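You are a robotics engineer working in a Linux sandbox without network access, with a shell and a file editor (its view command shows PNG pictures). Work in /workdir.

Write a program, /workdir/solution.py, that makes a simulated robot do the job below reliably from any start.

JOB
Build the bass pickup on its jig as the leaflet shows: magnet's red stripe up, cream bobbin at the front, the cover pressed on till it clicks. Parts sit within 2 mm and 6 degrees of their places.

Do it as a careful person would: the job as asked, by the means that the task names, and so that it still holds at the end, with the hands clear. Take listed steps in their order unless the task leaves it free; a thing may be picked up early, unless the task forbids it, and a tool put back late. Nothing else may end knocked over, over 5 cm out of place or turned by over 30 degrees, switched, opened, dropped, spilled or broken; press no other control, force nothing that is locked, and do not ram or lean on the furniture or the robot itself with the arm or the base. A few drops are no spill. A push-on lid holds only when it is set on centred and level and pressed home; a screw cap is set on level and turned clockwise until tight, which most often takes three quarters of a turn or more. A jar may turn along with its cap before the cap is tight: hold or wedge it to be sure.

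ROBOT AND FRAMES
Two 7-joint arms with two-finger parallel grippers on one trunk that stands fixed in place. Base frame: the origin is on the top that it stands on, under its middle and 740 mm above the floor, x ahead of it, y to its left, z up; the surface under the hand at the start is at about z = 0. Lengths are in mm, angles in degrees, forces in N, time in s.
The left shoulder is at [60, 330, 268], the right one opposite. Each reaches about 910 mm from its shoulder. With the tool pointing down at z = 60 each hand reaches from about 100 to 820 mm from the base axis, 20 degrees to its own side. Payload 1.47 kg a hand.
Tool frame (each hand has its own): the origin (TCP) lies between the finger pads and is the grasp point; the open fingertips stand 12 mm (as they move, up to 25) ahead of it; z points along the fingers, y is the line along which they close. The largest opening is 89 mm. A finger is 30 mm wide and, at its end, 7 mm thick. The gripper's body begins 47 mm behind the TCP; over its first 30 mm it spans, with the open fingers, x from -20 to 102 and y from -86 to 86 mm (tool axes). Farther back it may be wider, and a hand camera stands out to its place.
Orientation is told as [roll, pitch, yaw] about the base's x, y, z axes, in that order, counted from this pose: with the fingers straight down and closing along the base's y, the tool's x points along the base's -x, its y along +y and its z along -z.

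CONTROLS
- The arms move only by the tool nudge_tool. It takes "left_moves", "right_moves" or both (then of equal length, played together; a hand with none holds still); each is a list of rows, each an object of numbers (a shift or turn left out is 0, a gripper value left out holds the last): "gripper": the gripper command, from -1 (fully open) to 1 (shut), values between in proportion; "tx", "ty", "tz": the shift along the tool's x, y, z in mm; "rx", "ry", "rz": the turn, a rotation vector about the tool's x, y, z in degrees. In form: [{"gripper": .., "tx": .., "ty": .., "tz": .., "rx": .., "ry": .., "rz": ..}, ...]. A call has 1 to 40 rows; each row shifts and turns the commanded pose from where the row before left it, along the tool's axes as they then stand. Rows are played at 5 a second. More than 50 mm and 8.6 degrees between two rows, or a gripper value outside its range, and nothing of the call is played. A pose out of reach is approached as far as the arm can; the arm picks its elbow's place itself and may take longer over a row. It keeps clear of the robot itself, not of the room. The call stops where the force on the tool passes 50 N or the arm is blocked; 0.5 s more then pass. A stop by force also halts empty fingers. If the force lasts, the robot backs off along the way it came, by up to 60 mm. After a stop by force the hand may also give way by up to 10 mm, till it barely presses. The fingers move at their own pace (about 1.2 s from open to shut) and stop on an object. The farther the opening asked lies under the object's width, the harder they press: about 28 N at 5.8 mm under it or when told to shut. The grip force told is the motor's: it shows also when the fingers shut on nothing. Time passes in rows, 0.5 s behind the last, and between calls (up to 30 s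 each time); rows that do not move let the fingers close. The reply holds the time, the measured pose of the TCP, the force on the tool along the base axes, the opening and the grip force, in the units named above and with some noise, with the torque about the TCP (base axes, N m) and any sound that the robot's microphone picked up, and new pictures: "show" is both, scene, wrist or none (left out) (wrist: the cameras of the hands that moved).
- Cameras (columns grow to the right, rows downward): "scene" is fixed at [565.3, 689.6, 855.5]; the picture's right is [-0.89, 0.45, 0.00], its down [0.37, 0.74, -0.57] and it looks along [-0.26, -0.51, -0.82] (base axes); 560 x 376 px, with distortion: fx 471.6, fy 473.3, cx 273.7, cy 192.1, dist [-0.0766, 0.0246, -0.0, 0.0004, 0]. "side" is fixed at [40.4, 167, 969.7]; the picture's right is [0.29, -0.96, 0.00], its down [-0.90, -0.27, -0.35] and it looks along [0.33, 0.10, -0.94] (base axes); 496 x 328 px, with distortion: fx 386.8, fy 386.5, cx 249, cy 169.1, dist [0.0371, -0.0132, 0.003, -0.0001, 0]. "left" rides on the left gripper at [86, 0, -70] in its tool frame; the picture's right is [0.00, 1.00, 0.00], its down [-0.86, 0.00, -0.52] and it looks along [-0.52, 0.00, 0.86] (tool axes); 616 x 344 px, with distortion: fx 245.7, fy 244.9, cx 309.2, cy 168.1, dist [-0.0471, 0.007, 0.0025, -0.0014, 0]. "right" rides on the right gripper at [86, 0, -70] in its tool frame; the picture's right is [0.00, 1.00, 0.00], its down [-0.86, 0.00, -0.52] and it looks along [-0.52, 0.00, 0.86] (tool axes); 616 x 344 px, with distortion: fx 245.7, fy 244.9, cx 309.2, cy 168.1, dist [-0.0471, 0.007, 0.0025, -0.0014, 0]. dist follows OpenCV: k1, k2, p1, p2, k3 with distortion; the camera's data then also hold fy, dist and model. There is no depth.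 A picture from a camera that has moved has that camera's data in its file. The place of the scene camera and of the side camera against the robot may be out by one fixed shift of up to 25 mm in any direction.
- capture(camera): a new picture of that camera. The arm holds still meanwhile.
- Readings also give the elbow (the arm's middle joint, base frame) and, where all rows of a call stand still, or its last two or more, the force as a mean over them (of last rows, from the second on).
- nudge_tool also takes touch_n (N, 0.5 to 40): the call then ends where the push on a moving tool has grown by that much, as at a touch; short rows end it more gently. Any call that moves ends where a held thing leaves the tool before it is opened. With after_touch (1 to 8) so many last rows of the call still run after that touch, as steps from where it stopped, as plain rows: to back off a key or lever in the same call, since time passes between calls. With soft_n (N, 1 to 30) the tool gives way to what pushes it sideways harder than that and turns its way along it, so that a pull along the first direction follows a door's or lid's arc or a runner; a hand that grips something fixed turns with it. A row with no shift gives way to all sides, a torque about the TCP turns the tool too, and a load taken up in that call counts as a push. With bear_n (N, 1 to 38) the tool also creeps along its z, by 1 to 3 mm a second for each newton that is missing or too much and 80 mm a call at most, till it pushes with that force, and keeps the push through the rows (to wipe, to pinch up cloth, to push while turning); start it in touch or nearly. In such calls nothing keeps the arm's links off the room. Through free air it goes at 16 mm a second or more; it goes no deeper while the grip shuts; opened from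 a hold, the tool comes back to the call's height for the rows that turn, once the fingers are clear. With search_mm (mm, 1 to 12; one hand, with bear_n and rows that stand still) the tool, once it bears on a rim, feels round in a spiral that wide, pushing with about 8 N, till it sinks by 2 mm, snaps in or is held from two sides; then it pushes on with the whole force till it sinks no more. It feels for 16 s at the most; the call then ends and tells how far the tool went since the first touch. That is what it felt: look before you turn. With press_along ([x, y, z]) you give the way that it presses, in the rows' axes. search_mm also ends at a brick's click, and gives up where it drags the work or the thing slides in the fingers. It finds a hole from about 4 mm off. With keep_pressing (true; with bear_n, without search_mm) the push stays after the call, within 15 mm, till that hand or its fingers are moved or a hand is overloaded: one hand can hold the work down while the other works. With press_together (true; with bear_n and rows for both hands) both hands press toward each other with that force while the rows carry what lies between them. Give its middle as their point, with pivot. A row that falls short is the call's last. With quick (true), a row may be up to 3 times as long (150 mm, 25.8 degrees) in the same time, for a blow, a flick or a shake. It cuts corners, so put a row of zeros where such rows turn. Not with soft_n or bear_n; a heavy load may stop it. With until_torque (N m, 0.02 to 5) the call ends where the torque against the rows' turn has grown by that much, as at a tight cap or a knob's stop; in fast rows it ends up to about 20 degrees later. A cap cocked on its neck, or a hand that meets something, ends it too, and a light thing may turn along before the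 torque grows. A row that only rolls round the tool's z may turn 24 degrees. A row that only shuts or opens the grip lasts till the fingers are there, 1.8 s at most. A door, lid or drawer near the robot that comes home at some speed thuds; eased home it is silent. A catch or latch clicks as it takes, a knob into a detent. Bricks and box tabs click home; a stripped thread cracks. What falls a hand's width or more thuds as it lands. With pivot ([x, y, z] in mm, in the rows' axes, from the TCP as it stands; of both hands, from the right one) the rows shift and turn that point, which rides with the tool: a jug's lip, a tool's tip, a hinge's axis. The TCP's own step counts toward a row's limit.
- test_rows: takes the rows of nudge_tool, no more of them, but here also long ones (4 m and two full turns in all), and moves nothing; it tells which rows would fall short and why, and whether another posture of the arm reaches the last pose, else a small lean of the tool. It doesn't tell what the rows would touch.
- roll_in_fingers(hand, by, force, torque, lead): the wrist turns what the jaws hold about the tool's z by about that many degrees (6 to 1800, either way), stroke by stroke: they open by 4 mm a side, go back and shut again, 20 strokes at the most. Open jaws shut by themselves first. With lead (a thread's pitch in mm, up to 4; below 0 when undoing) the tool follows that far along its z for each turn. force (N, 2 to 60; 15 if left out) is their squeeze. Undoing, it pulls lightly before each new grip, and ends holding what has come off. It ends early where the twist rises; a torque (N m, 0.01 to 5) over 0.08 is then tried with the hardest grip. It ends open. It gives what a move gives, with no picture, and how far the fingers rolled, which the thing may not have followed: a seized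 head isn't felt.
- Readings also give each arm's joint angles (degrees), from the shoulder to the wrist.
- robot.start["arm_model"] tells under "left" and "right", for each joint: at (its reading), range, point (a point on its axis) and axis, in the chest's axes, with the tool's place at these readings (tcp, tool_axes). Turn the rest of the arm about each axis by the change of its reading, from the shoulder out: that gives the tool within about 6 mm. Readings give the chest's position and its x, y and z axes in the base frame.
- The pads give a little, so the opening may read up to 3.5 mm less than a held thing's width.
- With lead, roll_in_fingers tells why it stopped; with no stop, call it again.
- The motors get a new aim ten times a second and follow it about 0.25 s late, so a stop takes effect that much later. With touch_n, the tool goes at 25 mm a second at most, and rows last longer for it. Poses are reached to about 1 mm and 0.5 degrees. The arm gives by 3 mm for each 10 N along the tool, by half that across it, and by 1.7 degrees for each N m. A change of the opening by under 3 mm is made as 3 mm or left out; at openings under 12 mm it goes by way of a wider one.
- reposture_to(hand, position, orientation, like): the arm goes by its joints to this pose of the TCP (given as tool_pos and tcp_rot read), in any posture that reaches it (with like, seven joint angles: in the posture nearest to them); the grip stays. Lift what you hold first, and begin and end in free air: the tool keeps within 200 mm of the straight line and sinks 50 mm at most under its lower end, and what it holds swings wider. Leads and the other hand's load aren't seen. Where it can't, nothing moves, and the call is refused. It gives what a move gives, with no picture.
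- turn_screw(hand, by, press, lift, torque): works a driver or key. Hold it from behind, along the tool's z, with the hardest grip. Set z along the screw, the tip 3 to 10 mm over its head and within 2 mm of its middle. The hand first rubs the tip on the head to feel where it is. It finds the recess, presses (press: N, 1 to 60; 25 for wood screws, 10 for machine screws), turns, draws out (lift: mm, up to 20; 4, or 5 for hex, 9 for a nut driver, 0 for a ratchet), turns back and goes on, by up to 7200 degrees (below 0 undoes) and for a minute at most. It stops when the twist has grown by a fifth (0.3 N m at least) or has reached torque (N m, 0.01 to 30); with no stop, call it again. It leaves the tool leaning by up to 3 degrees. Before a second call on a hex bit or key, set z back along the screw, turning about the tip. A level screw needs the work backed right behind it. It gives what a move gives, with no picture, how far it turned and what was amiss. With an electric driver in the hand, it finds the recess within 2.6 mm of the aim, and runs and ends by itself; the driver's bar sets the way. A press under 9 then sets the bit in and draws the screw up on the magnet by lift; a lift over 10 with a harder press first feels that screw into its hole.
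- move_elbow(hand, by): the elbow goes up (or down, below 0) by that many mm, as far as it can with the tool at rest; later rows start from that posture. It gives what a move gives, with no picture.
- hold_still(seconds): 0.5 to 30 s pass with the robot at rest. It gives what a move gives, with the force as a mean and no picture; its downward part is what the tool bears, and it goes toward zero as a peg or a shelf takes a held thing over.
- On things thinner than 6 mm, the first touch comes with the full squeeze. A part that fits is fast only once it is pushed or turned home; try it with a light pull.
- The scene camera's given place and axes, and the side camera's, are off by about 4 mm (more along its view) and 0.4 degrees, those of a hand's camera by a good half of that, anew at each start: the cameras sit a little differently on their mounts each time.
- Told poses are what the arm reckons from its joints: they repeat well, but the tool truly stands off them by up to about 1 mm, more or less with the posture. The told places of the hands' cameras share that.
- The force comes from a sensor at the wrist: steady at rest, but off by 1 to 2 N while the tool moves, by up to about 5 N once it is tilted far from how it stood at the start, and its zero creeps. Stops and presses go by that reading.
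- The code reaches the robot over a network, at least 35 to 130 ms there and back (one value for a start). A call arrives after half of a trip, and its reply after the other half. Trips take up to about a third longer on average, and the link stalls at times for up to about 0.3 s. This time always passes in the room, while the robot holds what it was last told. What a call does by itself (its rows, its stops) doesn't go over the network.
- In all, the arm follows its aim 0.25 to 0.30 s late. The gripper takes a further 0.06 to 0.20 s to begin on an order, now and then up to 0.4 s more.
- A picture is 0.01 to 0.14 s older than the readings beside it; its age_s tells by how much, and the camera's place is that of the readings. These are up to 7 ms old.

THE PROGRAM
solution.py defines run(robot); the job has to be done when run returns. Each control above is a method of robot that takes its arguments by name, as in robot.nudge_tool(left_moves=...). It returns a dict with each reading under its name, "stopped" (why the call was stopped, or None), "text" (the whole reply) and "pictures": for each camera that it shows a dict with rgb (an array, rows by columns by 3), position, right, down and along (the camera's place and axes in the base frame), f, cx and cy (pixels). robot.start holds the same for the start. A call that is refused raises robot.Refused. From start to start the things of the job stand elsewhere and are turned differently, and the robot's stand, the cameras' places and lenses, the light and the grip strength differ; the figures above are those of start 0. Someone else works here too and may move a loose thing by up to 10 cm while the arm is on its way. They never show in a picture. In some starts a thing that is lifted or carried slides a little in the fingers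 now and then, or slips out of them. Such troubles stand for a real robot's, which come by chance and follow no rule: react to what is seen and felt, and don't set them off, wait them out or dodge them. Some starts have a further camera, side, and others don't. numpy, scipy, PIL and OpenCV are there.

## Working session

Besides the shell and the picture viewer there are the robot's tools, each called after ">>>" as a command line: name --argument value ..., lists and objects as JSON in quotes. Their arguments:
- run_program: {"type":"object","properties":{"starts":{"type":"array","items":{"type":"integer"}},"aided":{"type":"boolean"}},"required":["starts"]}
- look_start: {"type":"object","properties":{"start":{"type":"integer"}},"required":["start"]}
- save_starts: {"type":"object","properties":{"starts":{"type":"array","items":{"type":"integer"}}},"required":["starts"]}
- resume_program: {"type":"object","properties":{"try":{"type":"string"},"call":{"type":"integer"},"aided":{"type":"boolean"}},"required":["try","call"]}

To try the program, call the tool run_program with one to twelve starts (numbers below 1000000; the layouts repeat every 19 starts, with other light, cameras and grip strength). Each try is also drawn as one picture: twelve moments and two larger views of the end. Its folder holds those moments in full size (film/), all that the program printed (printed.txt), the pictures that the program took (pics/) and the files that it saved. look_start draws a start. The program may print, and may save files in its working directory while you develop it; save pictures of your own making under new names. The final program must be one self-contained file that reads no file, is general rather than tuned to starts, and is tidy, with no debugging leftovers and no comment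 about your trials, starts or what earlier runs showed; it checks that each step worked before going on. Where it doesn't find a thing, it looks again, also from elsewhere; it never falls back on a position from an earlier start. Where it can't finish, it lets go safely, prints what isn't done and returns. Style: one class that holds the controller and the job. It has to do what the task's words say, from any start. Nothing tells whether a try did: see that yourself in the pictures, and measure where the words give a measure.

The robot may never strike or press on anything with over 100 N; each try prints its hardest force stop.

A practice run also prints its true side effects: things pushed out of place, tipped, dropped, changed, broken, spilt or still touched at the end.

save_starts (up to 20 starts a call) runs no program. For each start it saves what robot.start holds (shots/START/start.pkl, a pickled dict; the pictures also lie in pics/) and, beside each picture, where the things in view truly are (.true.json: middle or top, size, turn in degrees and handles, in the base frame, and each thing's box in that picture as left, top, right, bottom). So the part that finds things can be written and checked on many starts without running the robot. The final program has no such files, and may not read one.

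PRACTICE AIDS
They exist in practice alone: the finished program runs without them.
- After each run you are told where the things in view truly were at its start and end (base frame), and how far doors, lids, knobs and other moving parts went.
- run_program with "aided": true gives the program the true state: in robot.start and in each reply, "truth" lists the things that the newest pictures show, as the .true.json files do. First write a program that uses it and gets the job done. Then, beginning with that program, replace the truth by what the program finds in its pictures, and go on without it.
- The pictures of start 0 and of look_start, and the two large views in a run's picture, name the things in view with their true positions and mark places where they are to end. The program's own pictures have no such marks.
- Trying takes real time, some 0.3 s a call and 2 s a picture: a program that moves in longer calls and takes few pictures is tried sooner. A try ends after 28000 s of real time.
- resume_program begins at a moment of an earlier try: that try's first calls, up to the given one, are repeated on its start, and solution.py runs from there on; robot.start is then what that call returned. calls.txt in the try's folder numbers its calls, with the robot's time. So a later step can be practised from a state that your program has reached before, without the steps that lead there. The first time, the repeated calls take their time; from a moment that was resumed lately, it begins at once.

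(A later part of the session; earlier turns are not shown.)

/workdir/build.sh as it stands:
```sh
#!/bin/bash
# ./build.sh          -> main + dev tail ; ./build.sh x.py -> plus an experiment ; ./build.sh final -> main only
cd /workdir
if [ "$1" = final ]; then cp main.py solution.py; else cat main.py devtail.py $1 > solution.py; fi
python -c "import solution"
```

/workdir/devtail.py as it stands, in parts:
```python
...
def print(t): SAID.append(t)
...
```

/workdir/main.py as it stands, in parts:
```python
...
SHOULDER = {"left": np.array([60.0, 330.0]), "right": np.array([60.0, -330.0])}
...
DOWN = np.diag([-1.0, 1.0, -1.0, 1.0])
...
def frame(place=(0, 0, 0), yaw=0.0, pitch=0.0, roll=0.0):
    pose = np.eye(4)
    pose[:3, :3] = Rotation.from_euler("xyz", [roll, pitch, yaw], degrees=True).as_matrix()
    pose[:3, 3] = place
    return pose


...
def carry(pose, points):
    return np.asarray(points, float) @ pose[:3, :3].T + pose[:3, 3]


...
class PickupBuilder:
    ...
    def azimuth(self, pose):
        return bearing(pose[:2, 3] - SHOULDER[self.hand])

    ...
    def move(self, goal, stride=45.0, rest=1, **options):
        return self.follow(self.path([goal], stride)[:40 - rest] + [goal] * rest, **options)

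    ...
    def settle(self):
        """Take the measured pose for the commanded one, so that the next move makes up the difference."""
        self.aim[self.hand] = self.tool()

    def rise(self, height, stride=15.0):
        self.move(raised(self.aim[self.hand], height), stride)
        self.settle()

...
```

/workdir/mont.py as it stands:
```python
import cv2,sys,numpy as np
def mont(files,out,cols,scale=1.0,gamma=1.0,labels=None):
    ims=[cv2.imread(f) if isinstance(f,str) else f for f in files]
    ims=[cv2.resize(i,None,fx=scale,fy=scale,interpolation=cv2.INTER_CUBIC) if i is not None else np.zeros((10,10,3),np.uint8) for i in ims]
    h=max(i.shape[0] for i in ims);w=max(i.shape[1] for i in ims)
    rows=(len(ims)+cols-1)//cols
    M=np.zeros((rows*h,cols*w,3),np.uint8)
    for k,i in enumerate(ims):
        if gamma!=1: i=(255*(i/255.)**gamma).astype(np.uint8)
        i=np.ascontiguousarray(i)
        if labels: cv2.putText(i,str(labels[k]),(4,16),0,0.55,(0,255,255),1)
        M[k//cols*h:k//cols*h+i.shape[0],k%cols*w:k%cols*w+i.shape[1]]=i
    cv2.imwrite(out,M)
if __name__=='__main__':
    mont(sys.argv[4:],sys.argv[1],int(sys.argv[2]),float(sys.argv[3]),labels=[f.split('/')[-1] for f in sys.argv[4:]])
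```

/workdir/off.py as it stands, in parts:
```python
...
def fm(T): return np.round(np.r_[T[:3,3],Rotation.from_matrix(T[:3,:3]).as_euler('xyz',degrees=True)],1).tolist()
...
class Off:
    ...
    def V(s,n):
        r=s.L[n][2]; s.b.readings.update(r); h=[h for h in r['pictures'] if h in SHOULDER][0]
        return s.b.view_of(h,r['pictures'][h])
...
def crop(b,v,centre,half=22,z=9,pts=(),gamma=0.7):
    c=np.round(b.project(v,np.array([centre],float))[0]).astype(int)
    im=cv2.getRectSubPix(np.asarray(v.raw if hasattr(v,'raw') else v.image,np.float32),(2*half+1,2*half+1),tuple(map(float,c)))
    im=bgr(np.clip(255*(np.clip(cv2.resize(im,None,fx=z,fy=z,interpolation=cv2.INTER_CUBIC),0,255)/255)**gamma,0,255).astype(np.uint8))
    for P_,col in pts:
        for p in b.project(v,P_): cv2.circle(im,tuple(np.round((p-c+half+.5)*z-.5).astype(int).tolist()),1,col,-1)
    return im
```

```bash
cd /workdir && cat > t1.py <<'E'
from off import *
ims=[];lab=[]
for run,vs,loc in (('019_start37',(58,60,79,80),None),('019_start32',(81,82,83,84),(60,63,3)),('019_start23',(74,75,76,77),(0,1,28)),('019_start28',(75,77,78,79),(-61,94,11))):
    o=Off(run); b=o.b
    c=np.array([407,101,6.]) if loc is None else carry(b.jig,loc)
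    print(run,fm(b.jig),c)
    for n in vs:
        ims.append(crop(b,o.V(n),c,half=60,z=3)); lab.append(f'{run[-2:]} v{n}')
mont(ims,'view/a.png',4,labels=lab)
E
python t1.py
```

```text
019_start37 [309.8, 10.2, 0.0, 0.0, 0.0, -0.1] [407. 101.   6.]
019_start32 [353.1, 198.0, 0.0, 0.0, 0.0, -134.7] [355.59330526 111.00900215   3.        ]
019_start23 [354.1, 198.2, 0.0, 0.0, 0.0, -135.0] [354.84104397 197.44350696  28.        ]
019_start28 [352.8, 198.7, 0.0, 0.0, 0.0, -135.2] [462.33314606 174.98216561  11.        ]
```

View /workdir/view/a.png

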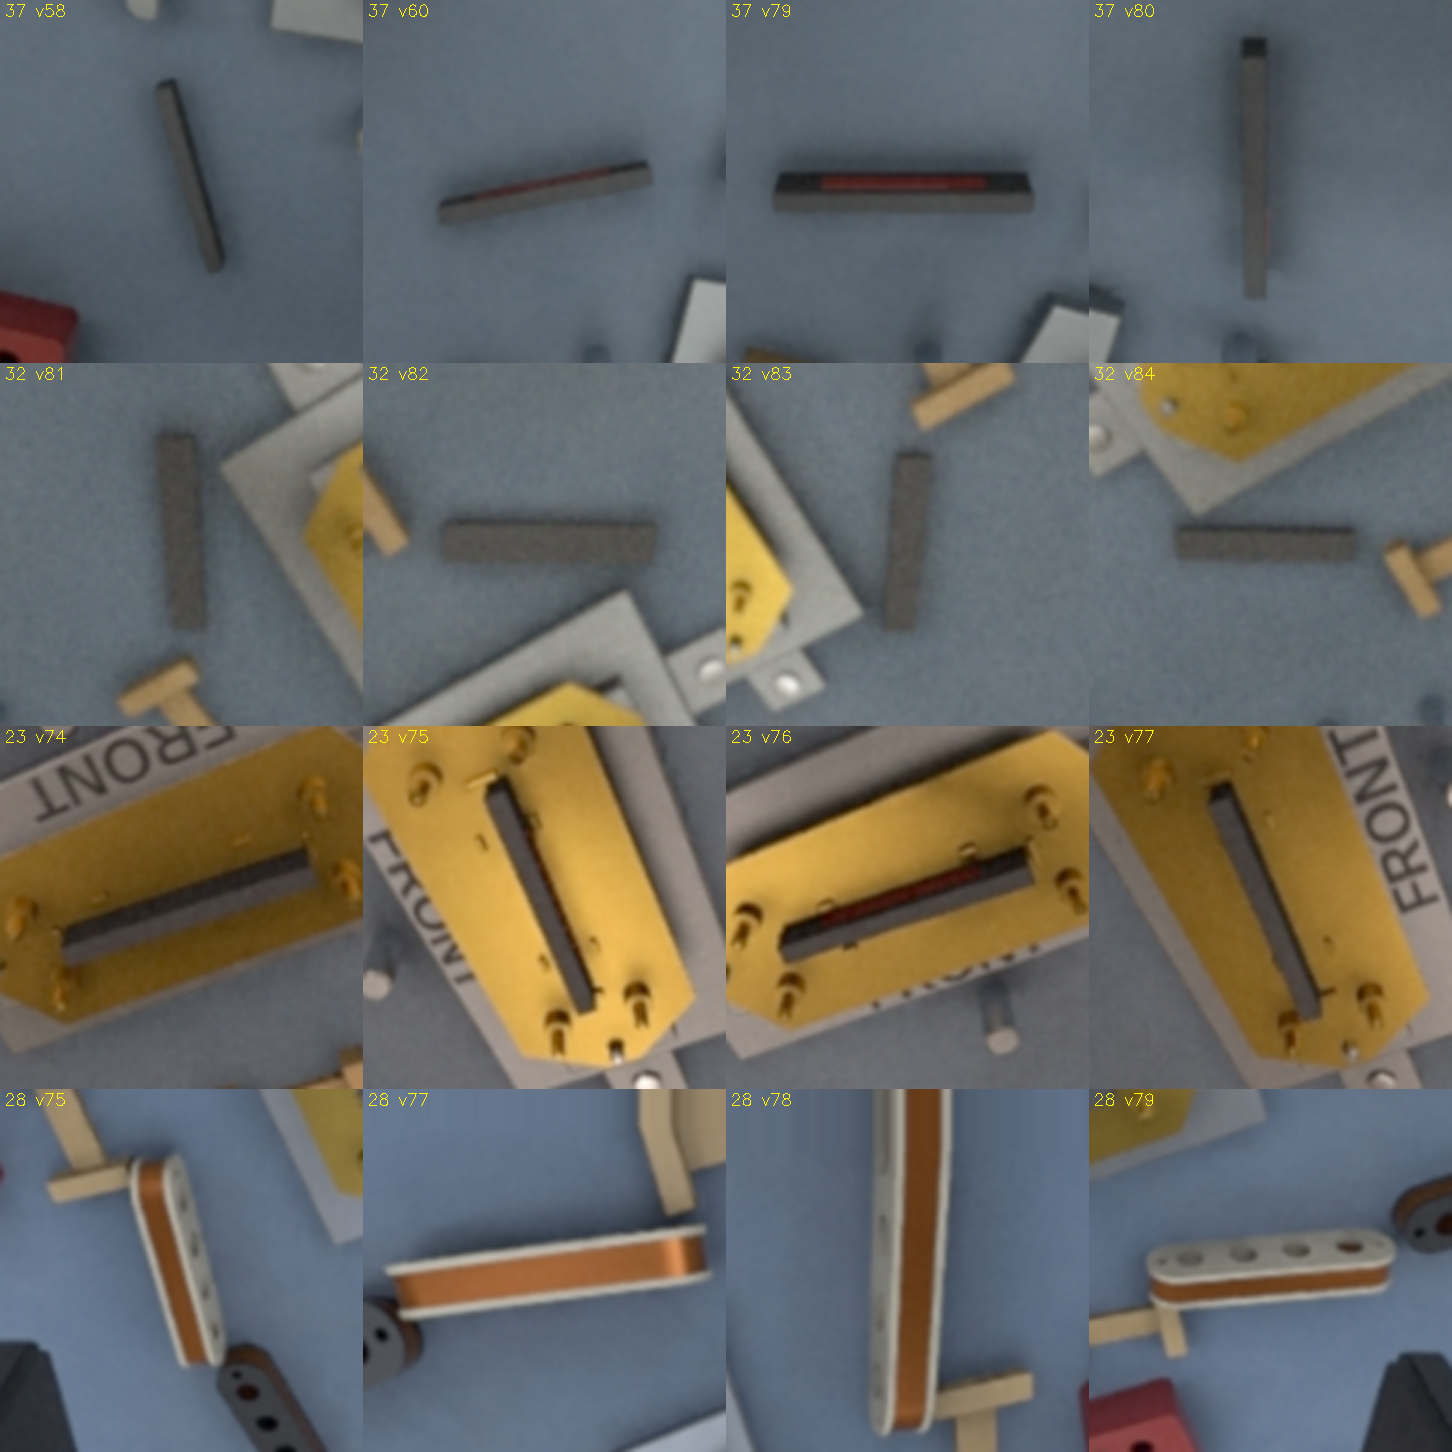

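```bash
cd /workdir && cat > t1.py <<'E'
from off import *
ims=[];lab=[]
for run,k in (('019_start20',-1),('019_start25',-2),('019_start26',-1),('019_start36',-1)):
    o=Off(run); b=o.b
    i=[i for i,l in enumerate(o.T) if 'DROP pole' in l][k]
    t=next(l for l in o.T[i:] if 'things [' in l); vs=[int(n) for n in re.findall(r'v(\d+)',t)]
    print(run,vs,fm(b.jig))
    for n in vs[:4]:
        ims.append(crop(b,o.V(n),carry(b.jig,(0,0,25)),half=90,z=2)); lab.append(f'{run[-2:]} v{n}')
mont(ims,'view/a.png',4,labels=lab)
E
python t1.py
```

```text
019_start20 [396, 397, 398, 399] [353.6, 198.5, 0.0, 0.0, 0.0, -134.9]
019_start25 [295, 298, 300, 303] [259.9, -259.8, 0.0, 0.0, 0.0, -90.0]
019_start26 [304, 306, 307, 308] [354.7, 197.7, 0.0, 0.0, 0.0, -135.0]
019_start36 [251, 252, 253, 254] [318.1, 163.1, 0.0, 0.0, 0.0, -134.6]
```

View /workdir/view/a.png

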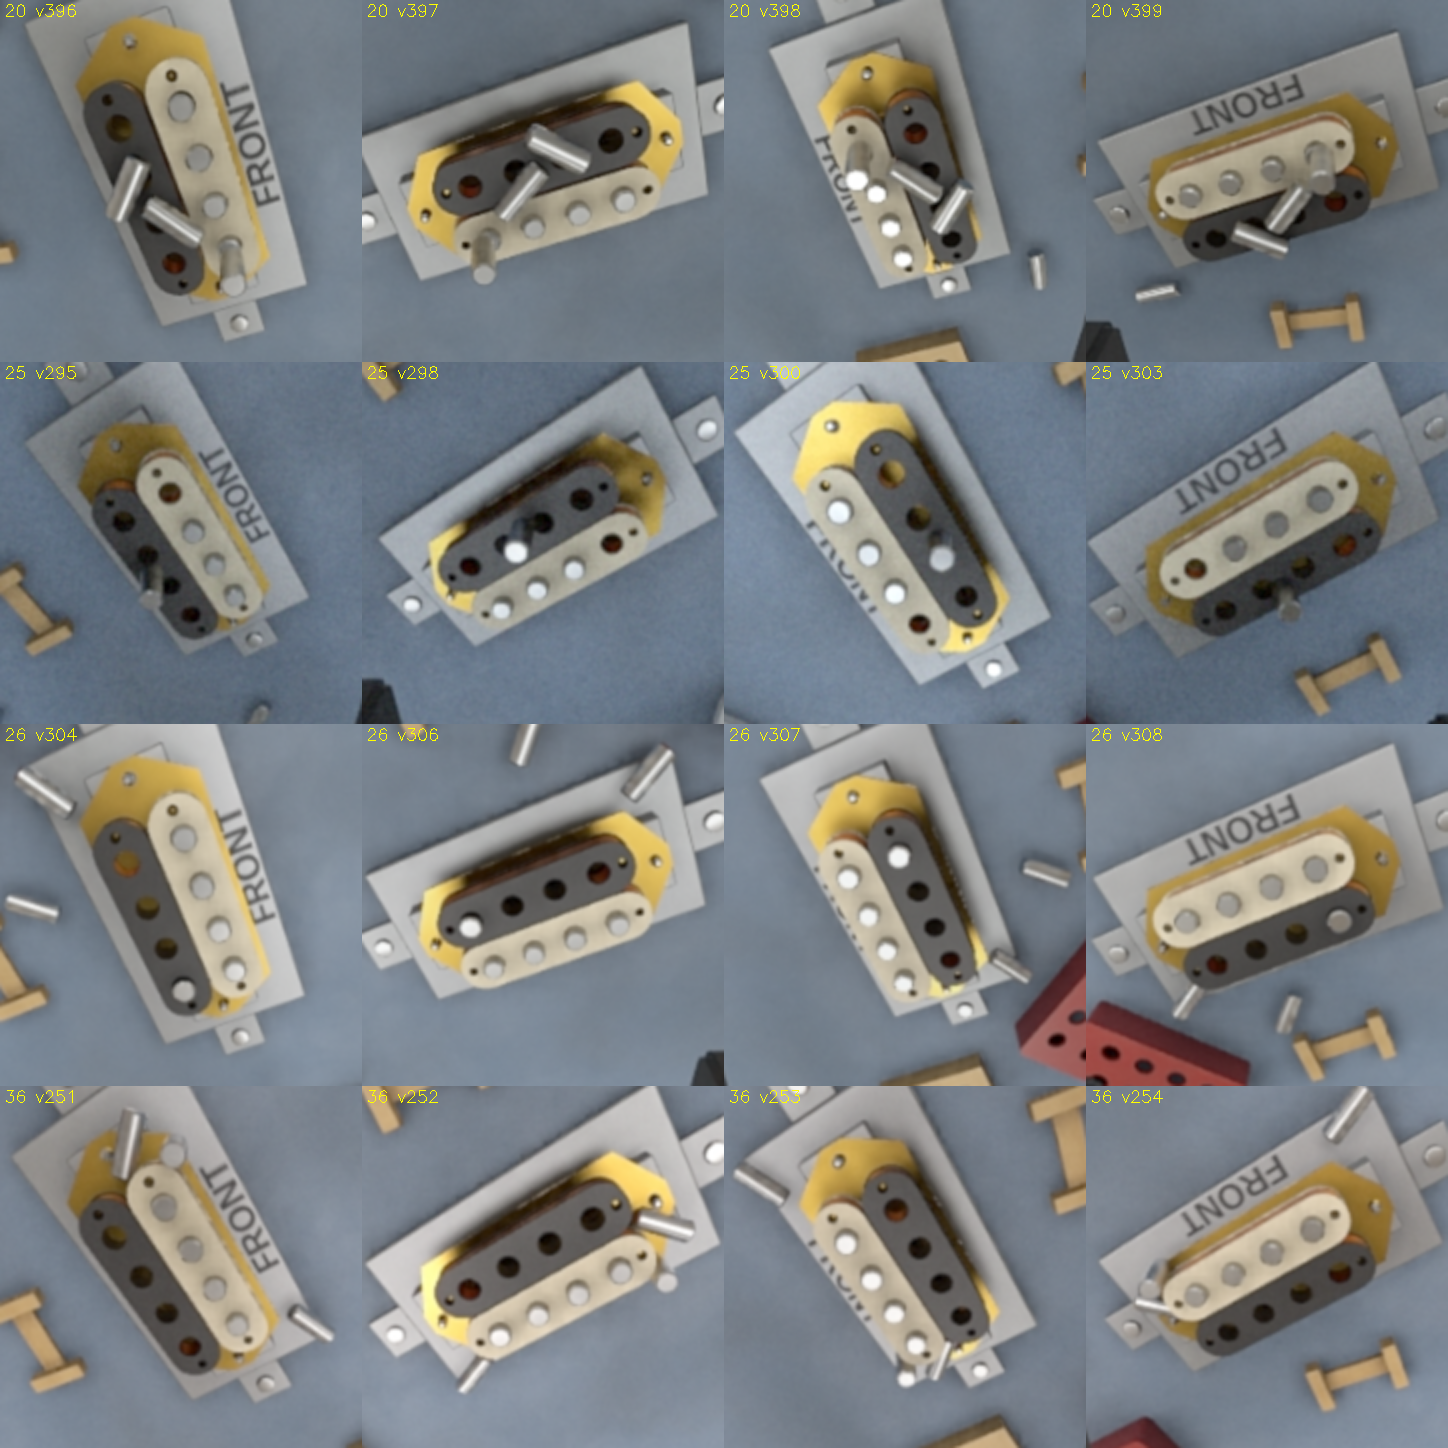

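```bash
cd /workdir && cp main.py main_019.py && cat > e1.py <<'E'

def JOB(b):
    import builtins
    r=b.robot
    for hand,place in (('left',(420,300)),('right',(350,-100))):
        b.hand=hand; side=-1 if hand=='left' else 1
        pose=frame((*place,200)); az=b.azimuth(pose); pose=frame((*place,200),az-180)@DOWN
        b.move(pose)
        for like in ([side*az-100,10,100,110,0,65,0],[side*az,0,0,120,0,65,0],[side*az+130,10,-130,110,0,65,0],[side*az,0,0,120,0,65,0]):
            try:
                t=time.time()
                o=r.reposture_to(hand=hand,position=b.readings[hand+'_tool_pos'],orientation=b.readings[hand+'_tcp_rot'],like=like); b.readings.update(o)
                builtins.print(hand,o[hand+'_joint angles'],o[hand+'_elbow'],o[hand+'_tool_pos'],o[hand+'_tcp_rot'],o['clock'],o['stopped'],round(time.time()-t),o['text'][:120].replace('\n','|'))
            except r.Refused as e: builtins.print('refused',e)
        b.settle(); b.rise(20); builtins.print(b.readings[hand+'_tool_pos'])
E
./build.sh e1.py
```

```text
(no output)
```

>>> run_program --starts '[0]'

```text
start 0: the program ran to its end; ended at 35 s after 12 calls; force stops 0; side effects: none; picture: runs/020_start0/film.png
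truly, at the start (base frame, mm): brass baseplate middle [306.0, 337.0, 9.0], turned 92.0 degrees; bar magnet middle [465.0, 210.0, 3.0], turned 51.0 degrees; cream bobbin middle [564.0, 228.0, 7.0], turned -124.0 degrees; black bobbin middle [532.0, 348.0, 7.0], turned -142.0 degrees; pole piece middle [263.0, 59.0, 13.0], turned 118.0 degrees; pole piece middle [203.0, 186.0, 13.0], turned 112.0 degrees; pole piece middle [68.0, 160.0, 13.0], turned 114.0 degrees; pole piece middle [350.0, 56.0, 13.0], turned -12.0 degrees; pole piece middle [514.0, 253.0, 13.0], turned 174.0 degrees; pole piece middle [435.0, 242.0, 5.0], turned 45.0 degrees; pole piece middle [214.0, 276.0, 13.0], turned -15.0 degrees; pole piece middle [390.0, 159.0, 13.0], turned 141.0 degrees; pickup cover middle [291.0, -16.0, 11.0], turned -154.0 degrees; leaflet middle [608.0, 16.0, 133.0], turned -146.0 degrees; magnet rest middle [424.0, 127.0, 5.0], turned -135.0 degrees; pole rack middle [191.0, 92.0, 7.0], turned -135.0 degrees
truly, at the end (base frame, mm): brass baseplate middle [306.0, 337.0, 9.0], turned 92.0 degrees; bar magnet middle [465.0, 210.0, 3.0], turned 51.0 degrees; cream bobbin middle [564.0, 228.0, 7.0], turned -124.0 degrees; black bobbin middle [532.0, 348.0, 7.0], turned -142.0 degrees; pole piece middle [263.0, 59.0, 13.0], turned 118.0 degrees; pole piece middle [203.0, 186.0, 13.0], turned 112.0 degrees; pole piece middle [68.0, 160.0, 13.0], turned 114.0 degrees; pole piece middle [350.0, 56.0, 13.0], turned -12.0 degrees; pole piece middle [514.0, 253.0, 13.0], turned 174.0 degrees; pole piece middle [435.0, 242.0, 5.0], turned 45.0 degrees; pole piece middle [214.0, 276.0, 13.0], turned -15.0 degrees; pole piece middle [390.0, 159.0, 13.0], turned 141.0 degrees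; pickup cover middle [291.0, -16.0, 11.0], turned -154.0 degrees; baseplate rest middle [456.0, 371.0, 6.0], turned -135.0 degrees; magnet rest middle [424.0, 127.0, 5.0], turned -135.0 degrees; leaflet middle [608.0, 16.0, 133.0], turned -145.0 degrees
refused it found no way there; nothing moved
left [4.7, -19.1, 0.1, 141.1, -0.2, 58.1, 0.4] [13.8, 334.1, 562.1] [420.1, 300.3, 199.6] [-0.2, 0.0, 175.5] 6.7 None 2 clock: 6.7|left_tool_pos: [420.1, 300.3, 199.6]|left_tcp_rot: [-0.2, 0.0, 175.5]|left_ft_force: [-0.1, 0.1, -0.1]|left_w
left [133.4, 28.7, -133.0, 140.2, 23.1, 62.1, -19.0] [13.2, 224.0, 542.1] [420.1, 300.2, 199.6] [-0.3, 0.1, 175.6] 10.4 None 9 clock: 10.4|left_tool_pos: [420.1, 300.2, 199.6]|left_tcp_rot: [-0.3, 0.1, 175.6]|left_ft_force: [-0.1, -0.2, -0.2]|left
left [4.6, -19.2, 0.1, 141.3, -0.1, 57.8, 0.5] [12.9, 333.9, 562.2] [420.1, 300.2, 199.5] [-0.2, 0.2, 175.6] 14.0 None 8 clock: 14.0|left_tool_pos: [420.1, 300.2, 199.5]|left_tcp_rot: [-0.2, 0.2, 175.6]|left_ft_force: [-0.1, 0.0, -0.2]|left_
[420.0, 300.2, 219.8]
right [-97.1, 23.5, 138.8, 139.1, -17.7, 60.0, 14.5] [84.0, -413.9, 552.1] [350.2, -100.3, 199.9] [0.0, 0.2, -141.5] 22.8 None 6 clock: 22.8|left_tool_pos: [420.0, 300.2, 219.6]|left_tcp_rot: [-0.2, 0.1, 175.6]|left_ft_force: [0.0, 0.0, -0.3]|left_w
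right [37.9, -17.4, 0.5, 139.6, 0.2, 57.6, -0.3] [29.9, -353.1, 562.9] [350.2, -100.4, 199.5] [0.0, 0.2, -141.5] 26.4 None 6 clock: 26.4|left_tool_pos: [420.0, 300.2, 219.6]|left_tcp_rot: [-0.2, 0.2, 175.6]|left_ft_force: [0.0, 0.1, -0.4]|left_w
right [165.7, 26.7, -131.7, 138.7, 22.5, 61.6, -18.9] [-28.1, -267.0, 546.1] [350.2, -100.3, 199.4] [-0.1, 0.1, -141.5] 29.8 None 7 clock: 29.8|left_tool_pos: [420.0, 300.2, 219.6]|left_tcp_rot: [-0.2, 0.2, 175.6]|left_ft_force: [-0.1, 0.1, -0.3]|left_
right [37.9, -17.3, 0.2, 139.6, 0.5, 57.8, -0.5] [31.0, -353.1, 563.0] [349.6, -100.6, 199.0] [-0.3, -0.1, -141.6] 33.4 None 8 clock: 33.4|left_tool_pos: [420.0, 300.2, 219.6]|left_tcp_rot: [-0.2, 0.2, 175.6]|left_ft_force: [0.0, 0.1, -0.3]|left_w
[350.2, -99.9, 219.3]
-1 setbacks;
```

```bash
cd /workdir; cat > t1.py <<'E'
from off import *
for run in ('019_start20','019_start25','019_start26','019_start36','019_start22'):
    o=Off(run); b=o.b; print(run)
    for i,l in enumerate(o.T):
        if 'DROP pole' in l: print('   ',l.strip()[:30])
        if 'things [' in l:
            vs=[int(n) for n in re.findall(r'v(\d+)',l)]
            r=o.L[vs[0]][2]; h=[h for h in r['pictures'] if h in SHOULDER][0]; p=np.array(r[h+'_tool_pos'])
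            if norm(p[:2]-b.jig[:2,3])<6 and p[2]<170: print('  ',h,vs,p,[round(o.L[n][2][h+'_tcp_rot'][2]) for n in vs])
E
python t1.py
```

```text
019_start20
   left [13, 14, 15, 16, 18, 19] [353.6 199.7 121.7] [21, 111, -159, -69, -49, -139]
   left [40, 41, 42, 43] [354.3 198.  161.9] [-69, -159, 110, 21]
    DROP pole at [-9.7,-10.9,96.1]
    DROP pole at [8.5,-12.0,97.4]:
    DROP pole at [53.4,14.4,96.4]:
    DROP pole at [-30.4,-1.8,97.4]
   left [437, 439, 440, 441] [353.6 198.7 161.7] [21, 111, -159, -69]
   left [508, 510, 511, 512] [353.4 198.6 161.7] [21, 111, -159, -69]
   left [570, 572, 573, 574] [354.3 197.9 162.3] [21, 111, -159, -69]
   left [639, 640, 642, 644] [353.3 198.5 162.2] [-69, -159, 111, 21]
   left [709, 711, 712, 714] [353.4 198.2 162.2] [-69, -159, 111, 21]
   left [780, 782, 783, 785] [353.3 197.9 161.9] [-69, -159, 111, 21]
   left [864, 866, 867, 868] [353.9 198.4 162.9] [21, 111, -159, -69]
   left [946, 948, 950, 952] [354.  198.7 162. ] [-69, -159, 111, 21]
   left [1020, 1021, 1023, 1025] [354.1 199.  161.4] [-69, -159, 111, 21]
019_start25
   right [10, 12, 14, 17, 20, 22] [ 261.2 -264.7  122.2] [-27, -117, 153, 63, 84, 174]
    DROP pole at [23.3,-4.7,98.1]:
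   right [332, 335, 337, 340] [ 259.5 -259.5  162.3] [65, 154, -115, -25]
    DROP pole at [0.3,22.0,97.6]: 
019_start26
   left [13, 14, 15, 16, 18, 19] [353.2 196.1 121.8] [20, 111, -160, -69, -49, -139]
    DROP pole at [14.7,-18.6,97.7]
    DROP pole at [48.3,15.6,96.1]:
   left [283, 284, 285, 286] [354.8 197.4 162.1] [21, 111, -159, -69]
    DROP pole at [-14.2,12.1,98.0]
   left [364, 365, 366, 367] [354.1 197.2 161.8] [21, 111, -159, -69]
   left [395, 396, 397, 398] [355.1 198.  162. ] [21, 111, -159, -69]
   left [456, 458, 459, 460] [354.2 197.6 161.7] [-69, -159, 111, 21]
   left [516, 518, 519, 520] [354.2 197.4 161.3] [-69, -159, 111, 21]
   right [613, 616, 619, 622] [351.8 194.1 161.3] [106, -164, -74, 16]
   left [749, 750, 751, 752] [354.2 198.1 161.4] [-69, -159, 111, 21]
   right [826, 829, 832, 835] [351.4 194.2 162. ] [106, -164, -74, 16]
   right [961, 964, 967, 970] [351.  194.6 161.8] [106, -164, -74, 16]
   left [1085, 1086, 1088, 1090] [355.6 197.3 161.6] [-70, -159, 111, 21]
019_start36
   left [13, 14, 15, 16, 18, 20] [317.3 164.3 122.1] [12, 102, -168, -78, -58, -148]
    DROP pole at [-29.0,-11.0,97.0
    DROP pole at [19.6,-11.2,97.4]
    DROP pole at [-11.3,-0.9,99.7]
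   left [273, 274, 275, 276] [317.8 163.6 162.3] [12, 102, -168, -78]
   left [339, 341, 342, 343] [317.9 162.  161.8] [-78, -168, 102, 12]
   left [404, 405, 406, 407] [317.9 162.6 161.7] [-78, -168, 102, 12]
   left [464, 465, 466, 468] [318.1 162.3 162. ] [-78, -168, 102, 12]
   left [544, 545, 546, 548] [317.6 162.7 162.1] [-78, -168, 102, 12]
   left [611, 613, 614, 615] [319.  163.5 161.9] [-78, -168, 102, 12]
   left [687, 688, 689, 690] [317.4 162.4 162.2] [-78, -168, 102, 12]
   left [751, 752, 753, 754] [318.5 162.8 162.3] [-78, -168, 102, 12]
019_start22
   left [14, 15, 16, 17, 18, 19] [354.1 196.  121.4] [21, 110, -160, -69, -49, -139]
    DROP pole at [-28.3,12.0,97.7]
    DROP pole at [8.7,11.9,97.6]: 
    DROP pole at [27.6,11.7,96.9]:
```

```bash
cd /workdir && for r in 22 25; do echo == $r; awk '/fit_part\(cover/{f=1} f' runs/019_start$r/trace.txt | grep -E "insert|search_mm|touch_n|!!|hold|DROP|press_home|is_seated ->" | head -16 | cut -c1-200; done; echo == 19;  awk '/DROP cover/{f=1} f' runs/019_start19/trace.txt | grep -vE "choose|elbow|unreach" | head -50 | cut -c1-170
```

```text
== 22
  play#470 ['touch_n'] [345.9,70.8,29.5,-0.1,-0.3,-173.0] F[0.0,-0.1,0.6] op58.9 gf0  
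 insert([354.4,198.0,21.6,0.0,0.0,-135.4]) #472 t1021 r3099
  DROP cover at [37.6,33.4,87.4]: [58.0,59.0,15.0] tilt 9 z[0.0, 31.0]
  !! the part slipped out of the fingers (made to) #475 t1024 r3108
  play#485 ['touch_n'] [356.3,110.9,39.3,-9.5,0.5,-141.1] F[-0.3,0.1,1.4] op58.9 gf0  
 insert([354.4,198.0,21.6,0.0,0.0,-135.4]) #487 t1056 r3179
  play#490 ['touch_n'] [353.3,197.9,76.5,-0.1,0.4,-135.2] F[-0.6,0.0,1.4] op52.0 gf27 the force on the tool changed by as much as  
  play#491 ['touch_n'] [354.1,197.6,76.5,-0.1,0.4,-135.2] F[-0.7,0.0,2.2] op52.0 gf28 the force on the tool changed by as much as  
  play#492 ['bear_n', 'search_mm', 'press_along'] [351.3,198.2,63.1,0.5,0.5,-135.4] F[0.1,-0.2,1.7] op52.0 gf28 it sank and bears again, or is held from two 
  play#496 ['touch_n'] [353.8,197.8,76.3,0.1,0.3,-135.4] F[-0.8,-0.3,2.2] op52.0 gf27 the force on the tool changed by as much as  
  play#497 ['touch_n'] [353.8,197.8,76.2,0.0,0.3,-135.4] F[-0.7,-0.2,2.8] op52.0 gf27 the force on the tool changed by as much as  
  play#498 ['bear_n', 'search_mm', 'press_along'] [353.4,199.9,63.2,0.8,-0.1,-135.2] F[-0.4,-0.1,1.7] op52.0 gf28 it sank and bears again, or is held from two 
  play#502 ['touch_n'] [354.3,197.7,76.2,0.0,0.4,-135.2] F[-0.4,0.1,1.3] op52.0 gf28 the force on the tool changed by as much as  
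  play#503 ['touch_n'] [354.1,197.8,76.1,-0.1,0.4,-135.4] F[-0.6,-0.3,2.0] op52.0 gf27 the force on the tool changed by as much as  
  play#504 ['bear_n', 'search_mm', 'press_along'] [352.8,199.4,62.3,1.2,1.3,-135.3] F[-0.2,-0.4,2.5] op52.0 gf27 it sank and bears again, or is held from two 
  !! the cover did not go in #505 t1095 r3441
== 25
  play#844 ['touch_n'] [327.4,-430.1,30.1,0.2,0.2,-175.0] F[-0.3,0.5,0.1] op59.6 gf0  
 insert([260.3,-260.1,21.6,0.0,0.0,-89.8]) #846 t1904 r6578
  play#850 ['touch_n'] [260.2,-259.7,72.3,0.3,0.1,-90.0] F[-0.5,0.4,0.9] op52.0 gf28 the force on the tool changed by as much as  
  play#851 ['touch_n'] [260.5,-260.0,72.3,0.2,0.1,-89.9] F[-0.8,0.6,1.6] op52.0 gf28 the force on the tool changed by as much as  
  play#852 ['bear_n', 'search_mm', 'press_along'] [259.0,-258.1,58.9,0.8,-0.0,-90.3] F[0.0,0.5,-0.2] op52.0 gf27 it sank and bears again, or is held from two 
  play#856 ['touch_n'] [260.2,-260.0,72.7,0.3,0.2,-90.0] F[-0.3,0.4,0.8] op52.0 gf27 the force on the tool changed by as much as  
  play#857 ['touch_n'] [260.5,-259.9,72.7,0.3,0.2,-90.0] F[-0.3,0.5,0.9] op52.0 gf28 the force on the tool changed by as much as  
  play#858 ['bear_n', 'search_mm', 'press_along'] [259.8,-258.8,55.4,0.7,-0.3,-90.5] F[-0.8,1.0,1.6] op52.0 gf27 it sank and bears again, or is held from two 
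  play#862 ['touch_n'] [260.3,-259.6,72.0,0.3,0.2,-90.0] F[0.0,0.6,0.2] op52.0 gf28 the force on the tool changed by as much as  
  play#863 ['touch_n'] [260.2,-259.6,72.0,0.3,0.2,-90.0] F[-0.5,0.8,0.5] op52.0 gf27 the force on the tool changed by as much as  
  play#864 ['bear_n', 'search_mm', 'press_along'] [258.9,-257.7,58.3,0.1,-0.9,-90.3] F[-0.1,0.5,0.0] op52.0 gf28 it sank and bears again, or is held from two 
  !! the cover did not go in #865 t1944 r6849
  play#869 ['touch_n'] [363.1,-10.4,32.4,0.2,0.1,-120.2] F[0.1,0.8,0.2] op52.0 gf27 the force on the tool changed by as much as  
  play#876 ['touch_n'] [363.8,-10.9,30.7,0.2,-0.3,-120.3] F[-0.3,0.9,-0.1] op58.9 gf0  
 insert([260.3,-260.1,21.6,0.0,0.0,-89.8]) #878 t1970 r6908
  play#882 ['touch_n'] [260.2,-259.8,54.0,0.1,-0.4,-89.6] F[-0.3,0.7,0.5] op52.0 gf27 the force on the tool changed by as much as  
== 19
  DROP cover at [0.5,0.5,87.9]: [14.0,10.0,48.0] tilt 25 z[19.0, 77.0]
  !! the part slipped out of the fingers (made to) #383 t826 r2589
recover() #383 t826 r2589
fit_part(cover True) #384 t827 r2591
 survey([354.1,197.6]) #384 t827 r2591
  things [v385 v386 v387 v389] cover 352,178 0.46; pole 610,164 0.39; pole 152,330 0.37; pole 127,266 0.33; pole 572,138 0.32; lying pole 390,-15 0.32; lying pole 726,212
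 measure(<cover [352.1,178.3,41.0,0.0,0.0,40.0] s=0.46> <[352.1,178.3,71.1,0.0,0.0,-140.0] c=0.14>) #389 t843 r2623
  search([v390 v391]) -> [<cover [356.1,176.3,41.0,0.0,0.0,50.0] s=0.58>]
  fit([v390 v391]) -> [[355.9,175.9,40.9,-0.0,-0.0,50.6] 0.22]
  align() -> [352.6,183.7,35.5,12.9,-12.4,40.5]
  fit([v390 v391]) -> [[350.8,185.1,37.8,23.3,-11.4,40.5] 0.87]
 take(<cover [350.8,185.1,37.8,23.3,-11.4,40.5] s=0.46> <[354.4,172.5,64.9,-23.3,11.4,-139.5] c=0.16>) #392 t851 r2642
  play#395 ['touch_n'] [355.1,172.3,73.5,-23.0,11.7,-139.3] F[0.2,-0.6,0.7] op59.1 gf0 the force on the tool changed by as much as  
  play#396 ['touch_n'] [356.5,171.1,71.5,-22.8,11.2,-139.2] F[0.4,-0.6,0.8] op59.1 gf0 the force on the tool changed by as much as  
  play#397 ['touch_n'] [357.1,170.7,68.7,-22.5,11.3,-139.3] F[0.1,-0.4,0.7] op59.1 gf0 the force on the tool changed by as much as  
  !! the fingers met something beside the cover #397 t860 r2676
recover() #397 t860 r2676
fit_part(cover True) #398 t860 r2681
 survey([350.8,185.1]) #398 t860 r2681
  things [v399 v400 v401 v402] cover 385,123 0.50; pole 610,164 0.39; pole 152,330 0.37; pole 544,123 0.35; pole 127,266 0.33; pole 572,138 0.32; lying pole 388,-16 0.32;
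 measure(<cover [384.8,123.1,0.0,0.0,0.0,40.0] s=0.50> <[378.6,118.0,30.1,0.0,0.0,-140.0] c=1.52>) #403 t875 r2716
  search([v406 v407]) -> [<cover [388.8,127.1,0.0,0.0,0.0,40.0] s=0.42>]
  fit([v406 v407]) -> [[388.3,128.3,-0.0,0.0,-0.0,39.6] 0.29]
  align() -> [385.0,125.6,-3.9,3.4,7.1,38.0]
  fit([v406 v407]) -> [[384.1,126.7,-5.5,6.1,4.5,36.8] 0.31]
  align() -> [384.7,125.3,-3.6,4.3,7.9,37.5]
  fit([v406 v407]) -> [[382.2,126.4,-5.3,8.7,8.8,36.4] 0.34]
  align() -> [384.9,125.8,-6.3,6.2,2.8,39.7]
  fit([v406 v407]) -> [[383.4,125.6,-8.6,5.4,3.2,37.9] 0.32]
  !! the cover could not be measured #407 t886 r2735
recover() #407 t886 r2735
fit_part(cover True) #408 t888 r2738
 survey([382.2,126.4]) #408 t888 r2738
  things [v410 v412 v414 v416] cover 384,126 0.44; pole 610,164 0.39; pole 152,330 0.37; pole 429,247 0.35; pole 127,266 0.33; lying pole 726,212 0.31; pole 455,400 0.30;
 measure(<cover [384.2,126.4,0.0,0.0,0.0,40.0] s=0.44> <[390.3,131.5,36.1,0.0,0.0,40.0] c=7.81>) #417 t902 r2770
  search([v419 v420]) -> [<cover [382.2,120.4,0.0,0.0,0.0,40.0] s=0.42>]
  fit([v419 v420]) -> [[381.2,122.2,0.1,-0.0,-0.0,39.8] 0.31]
  align() -> [383.6,125.5,-5.8,7.0,-7.9,39.7]
  fit([v419 v420]) -> [[382.0,126.6,-6.3,10.5,-4.7,41.0] 0.35]
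  align() -> [383.2,124.8,-4.0,5.9,-7.4,38.1]
  fit([v419 v420]) -> [[381.3,125.9,-4.7,9.3,-3.1,40.3] 0.37]
  align() -> [383.5,125.4,-7.2,6.3,-3.6,39.4]
  fit([v419 v420]) -> [[382.1,125.4,-7.7,6.8,0.6,40.1] 0.40]
  !! the cover could not be measured #420 t911 r2787
recover() #420 t911 r2787
fit_part(cover True) #421 t913 r2791
 survey([382.1,125.4]) #421 t913 r2791
  things [v423 v425 v427 v429] cover 384,125 0.44; pole 610,164 0.39; pole 152,330 0.37; pole 429,246 0.35; pole 127,266 0.33; lying pole 726,212 0.31; pole 455,400 0.30;
 measure(<cover [384.1,125.4,0.0,0.0,0.0,40.0] s=0.44> <[390.2,130.5,36.1,0.0,0.0,-140.0] c=6.93>) #430 t926 r2825
  search([v432 v433]) -> [<cover [390.1,127.4,0.0,0.0,0.0,40.0] s=0.39>]
```

```bash
cd /workdir && cat > t1.py <<'E'
from off import *
ims=[];lab=[]
o=Off('019_start19'); b=o.b
for n in (385,386,390,391): ims.append(crop(b,o.V(n),(352,182,45),half=110,z=1.6)); lab.append(n)
for n in (399,400,406,407): ims.append(crop(b,o.V(n),(385,125,15),half=110,z=1.6)); lab.append(n)
mont(ims,'view/a.png',4,labels=lab)
E
python t1.py; grep -o "pickup cover middle[^;]*" runs/019_start19/*.txt | tail -2
```

```text
(no output)
```

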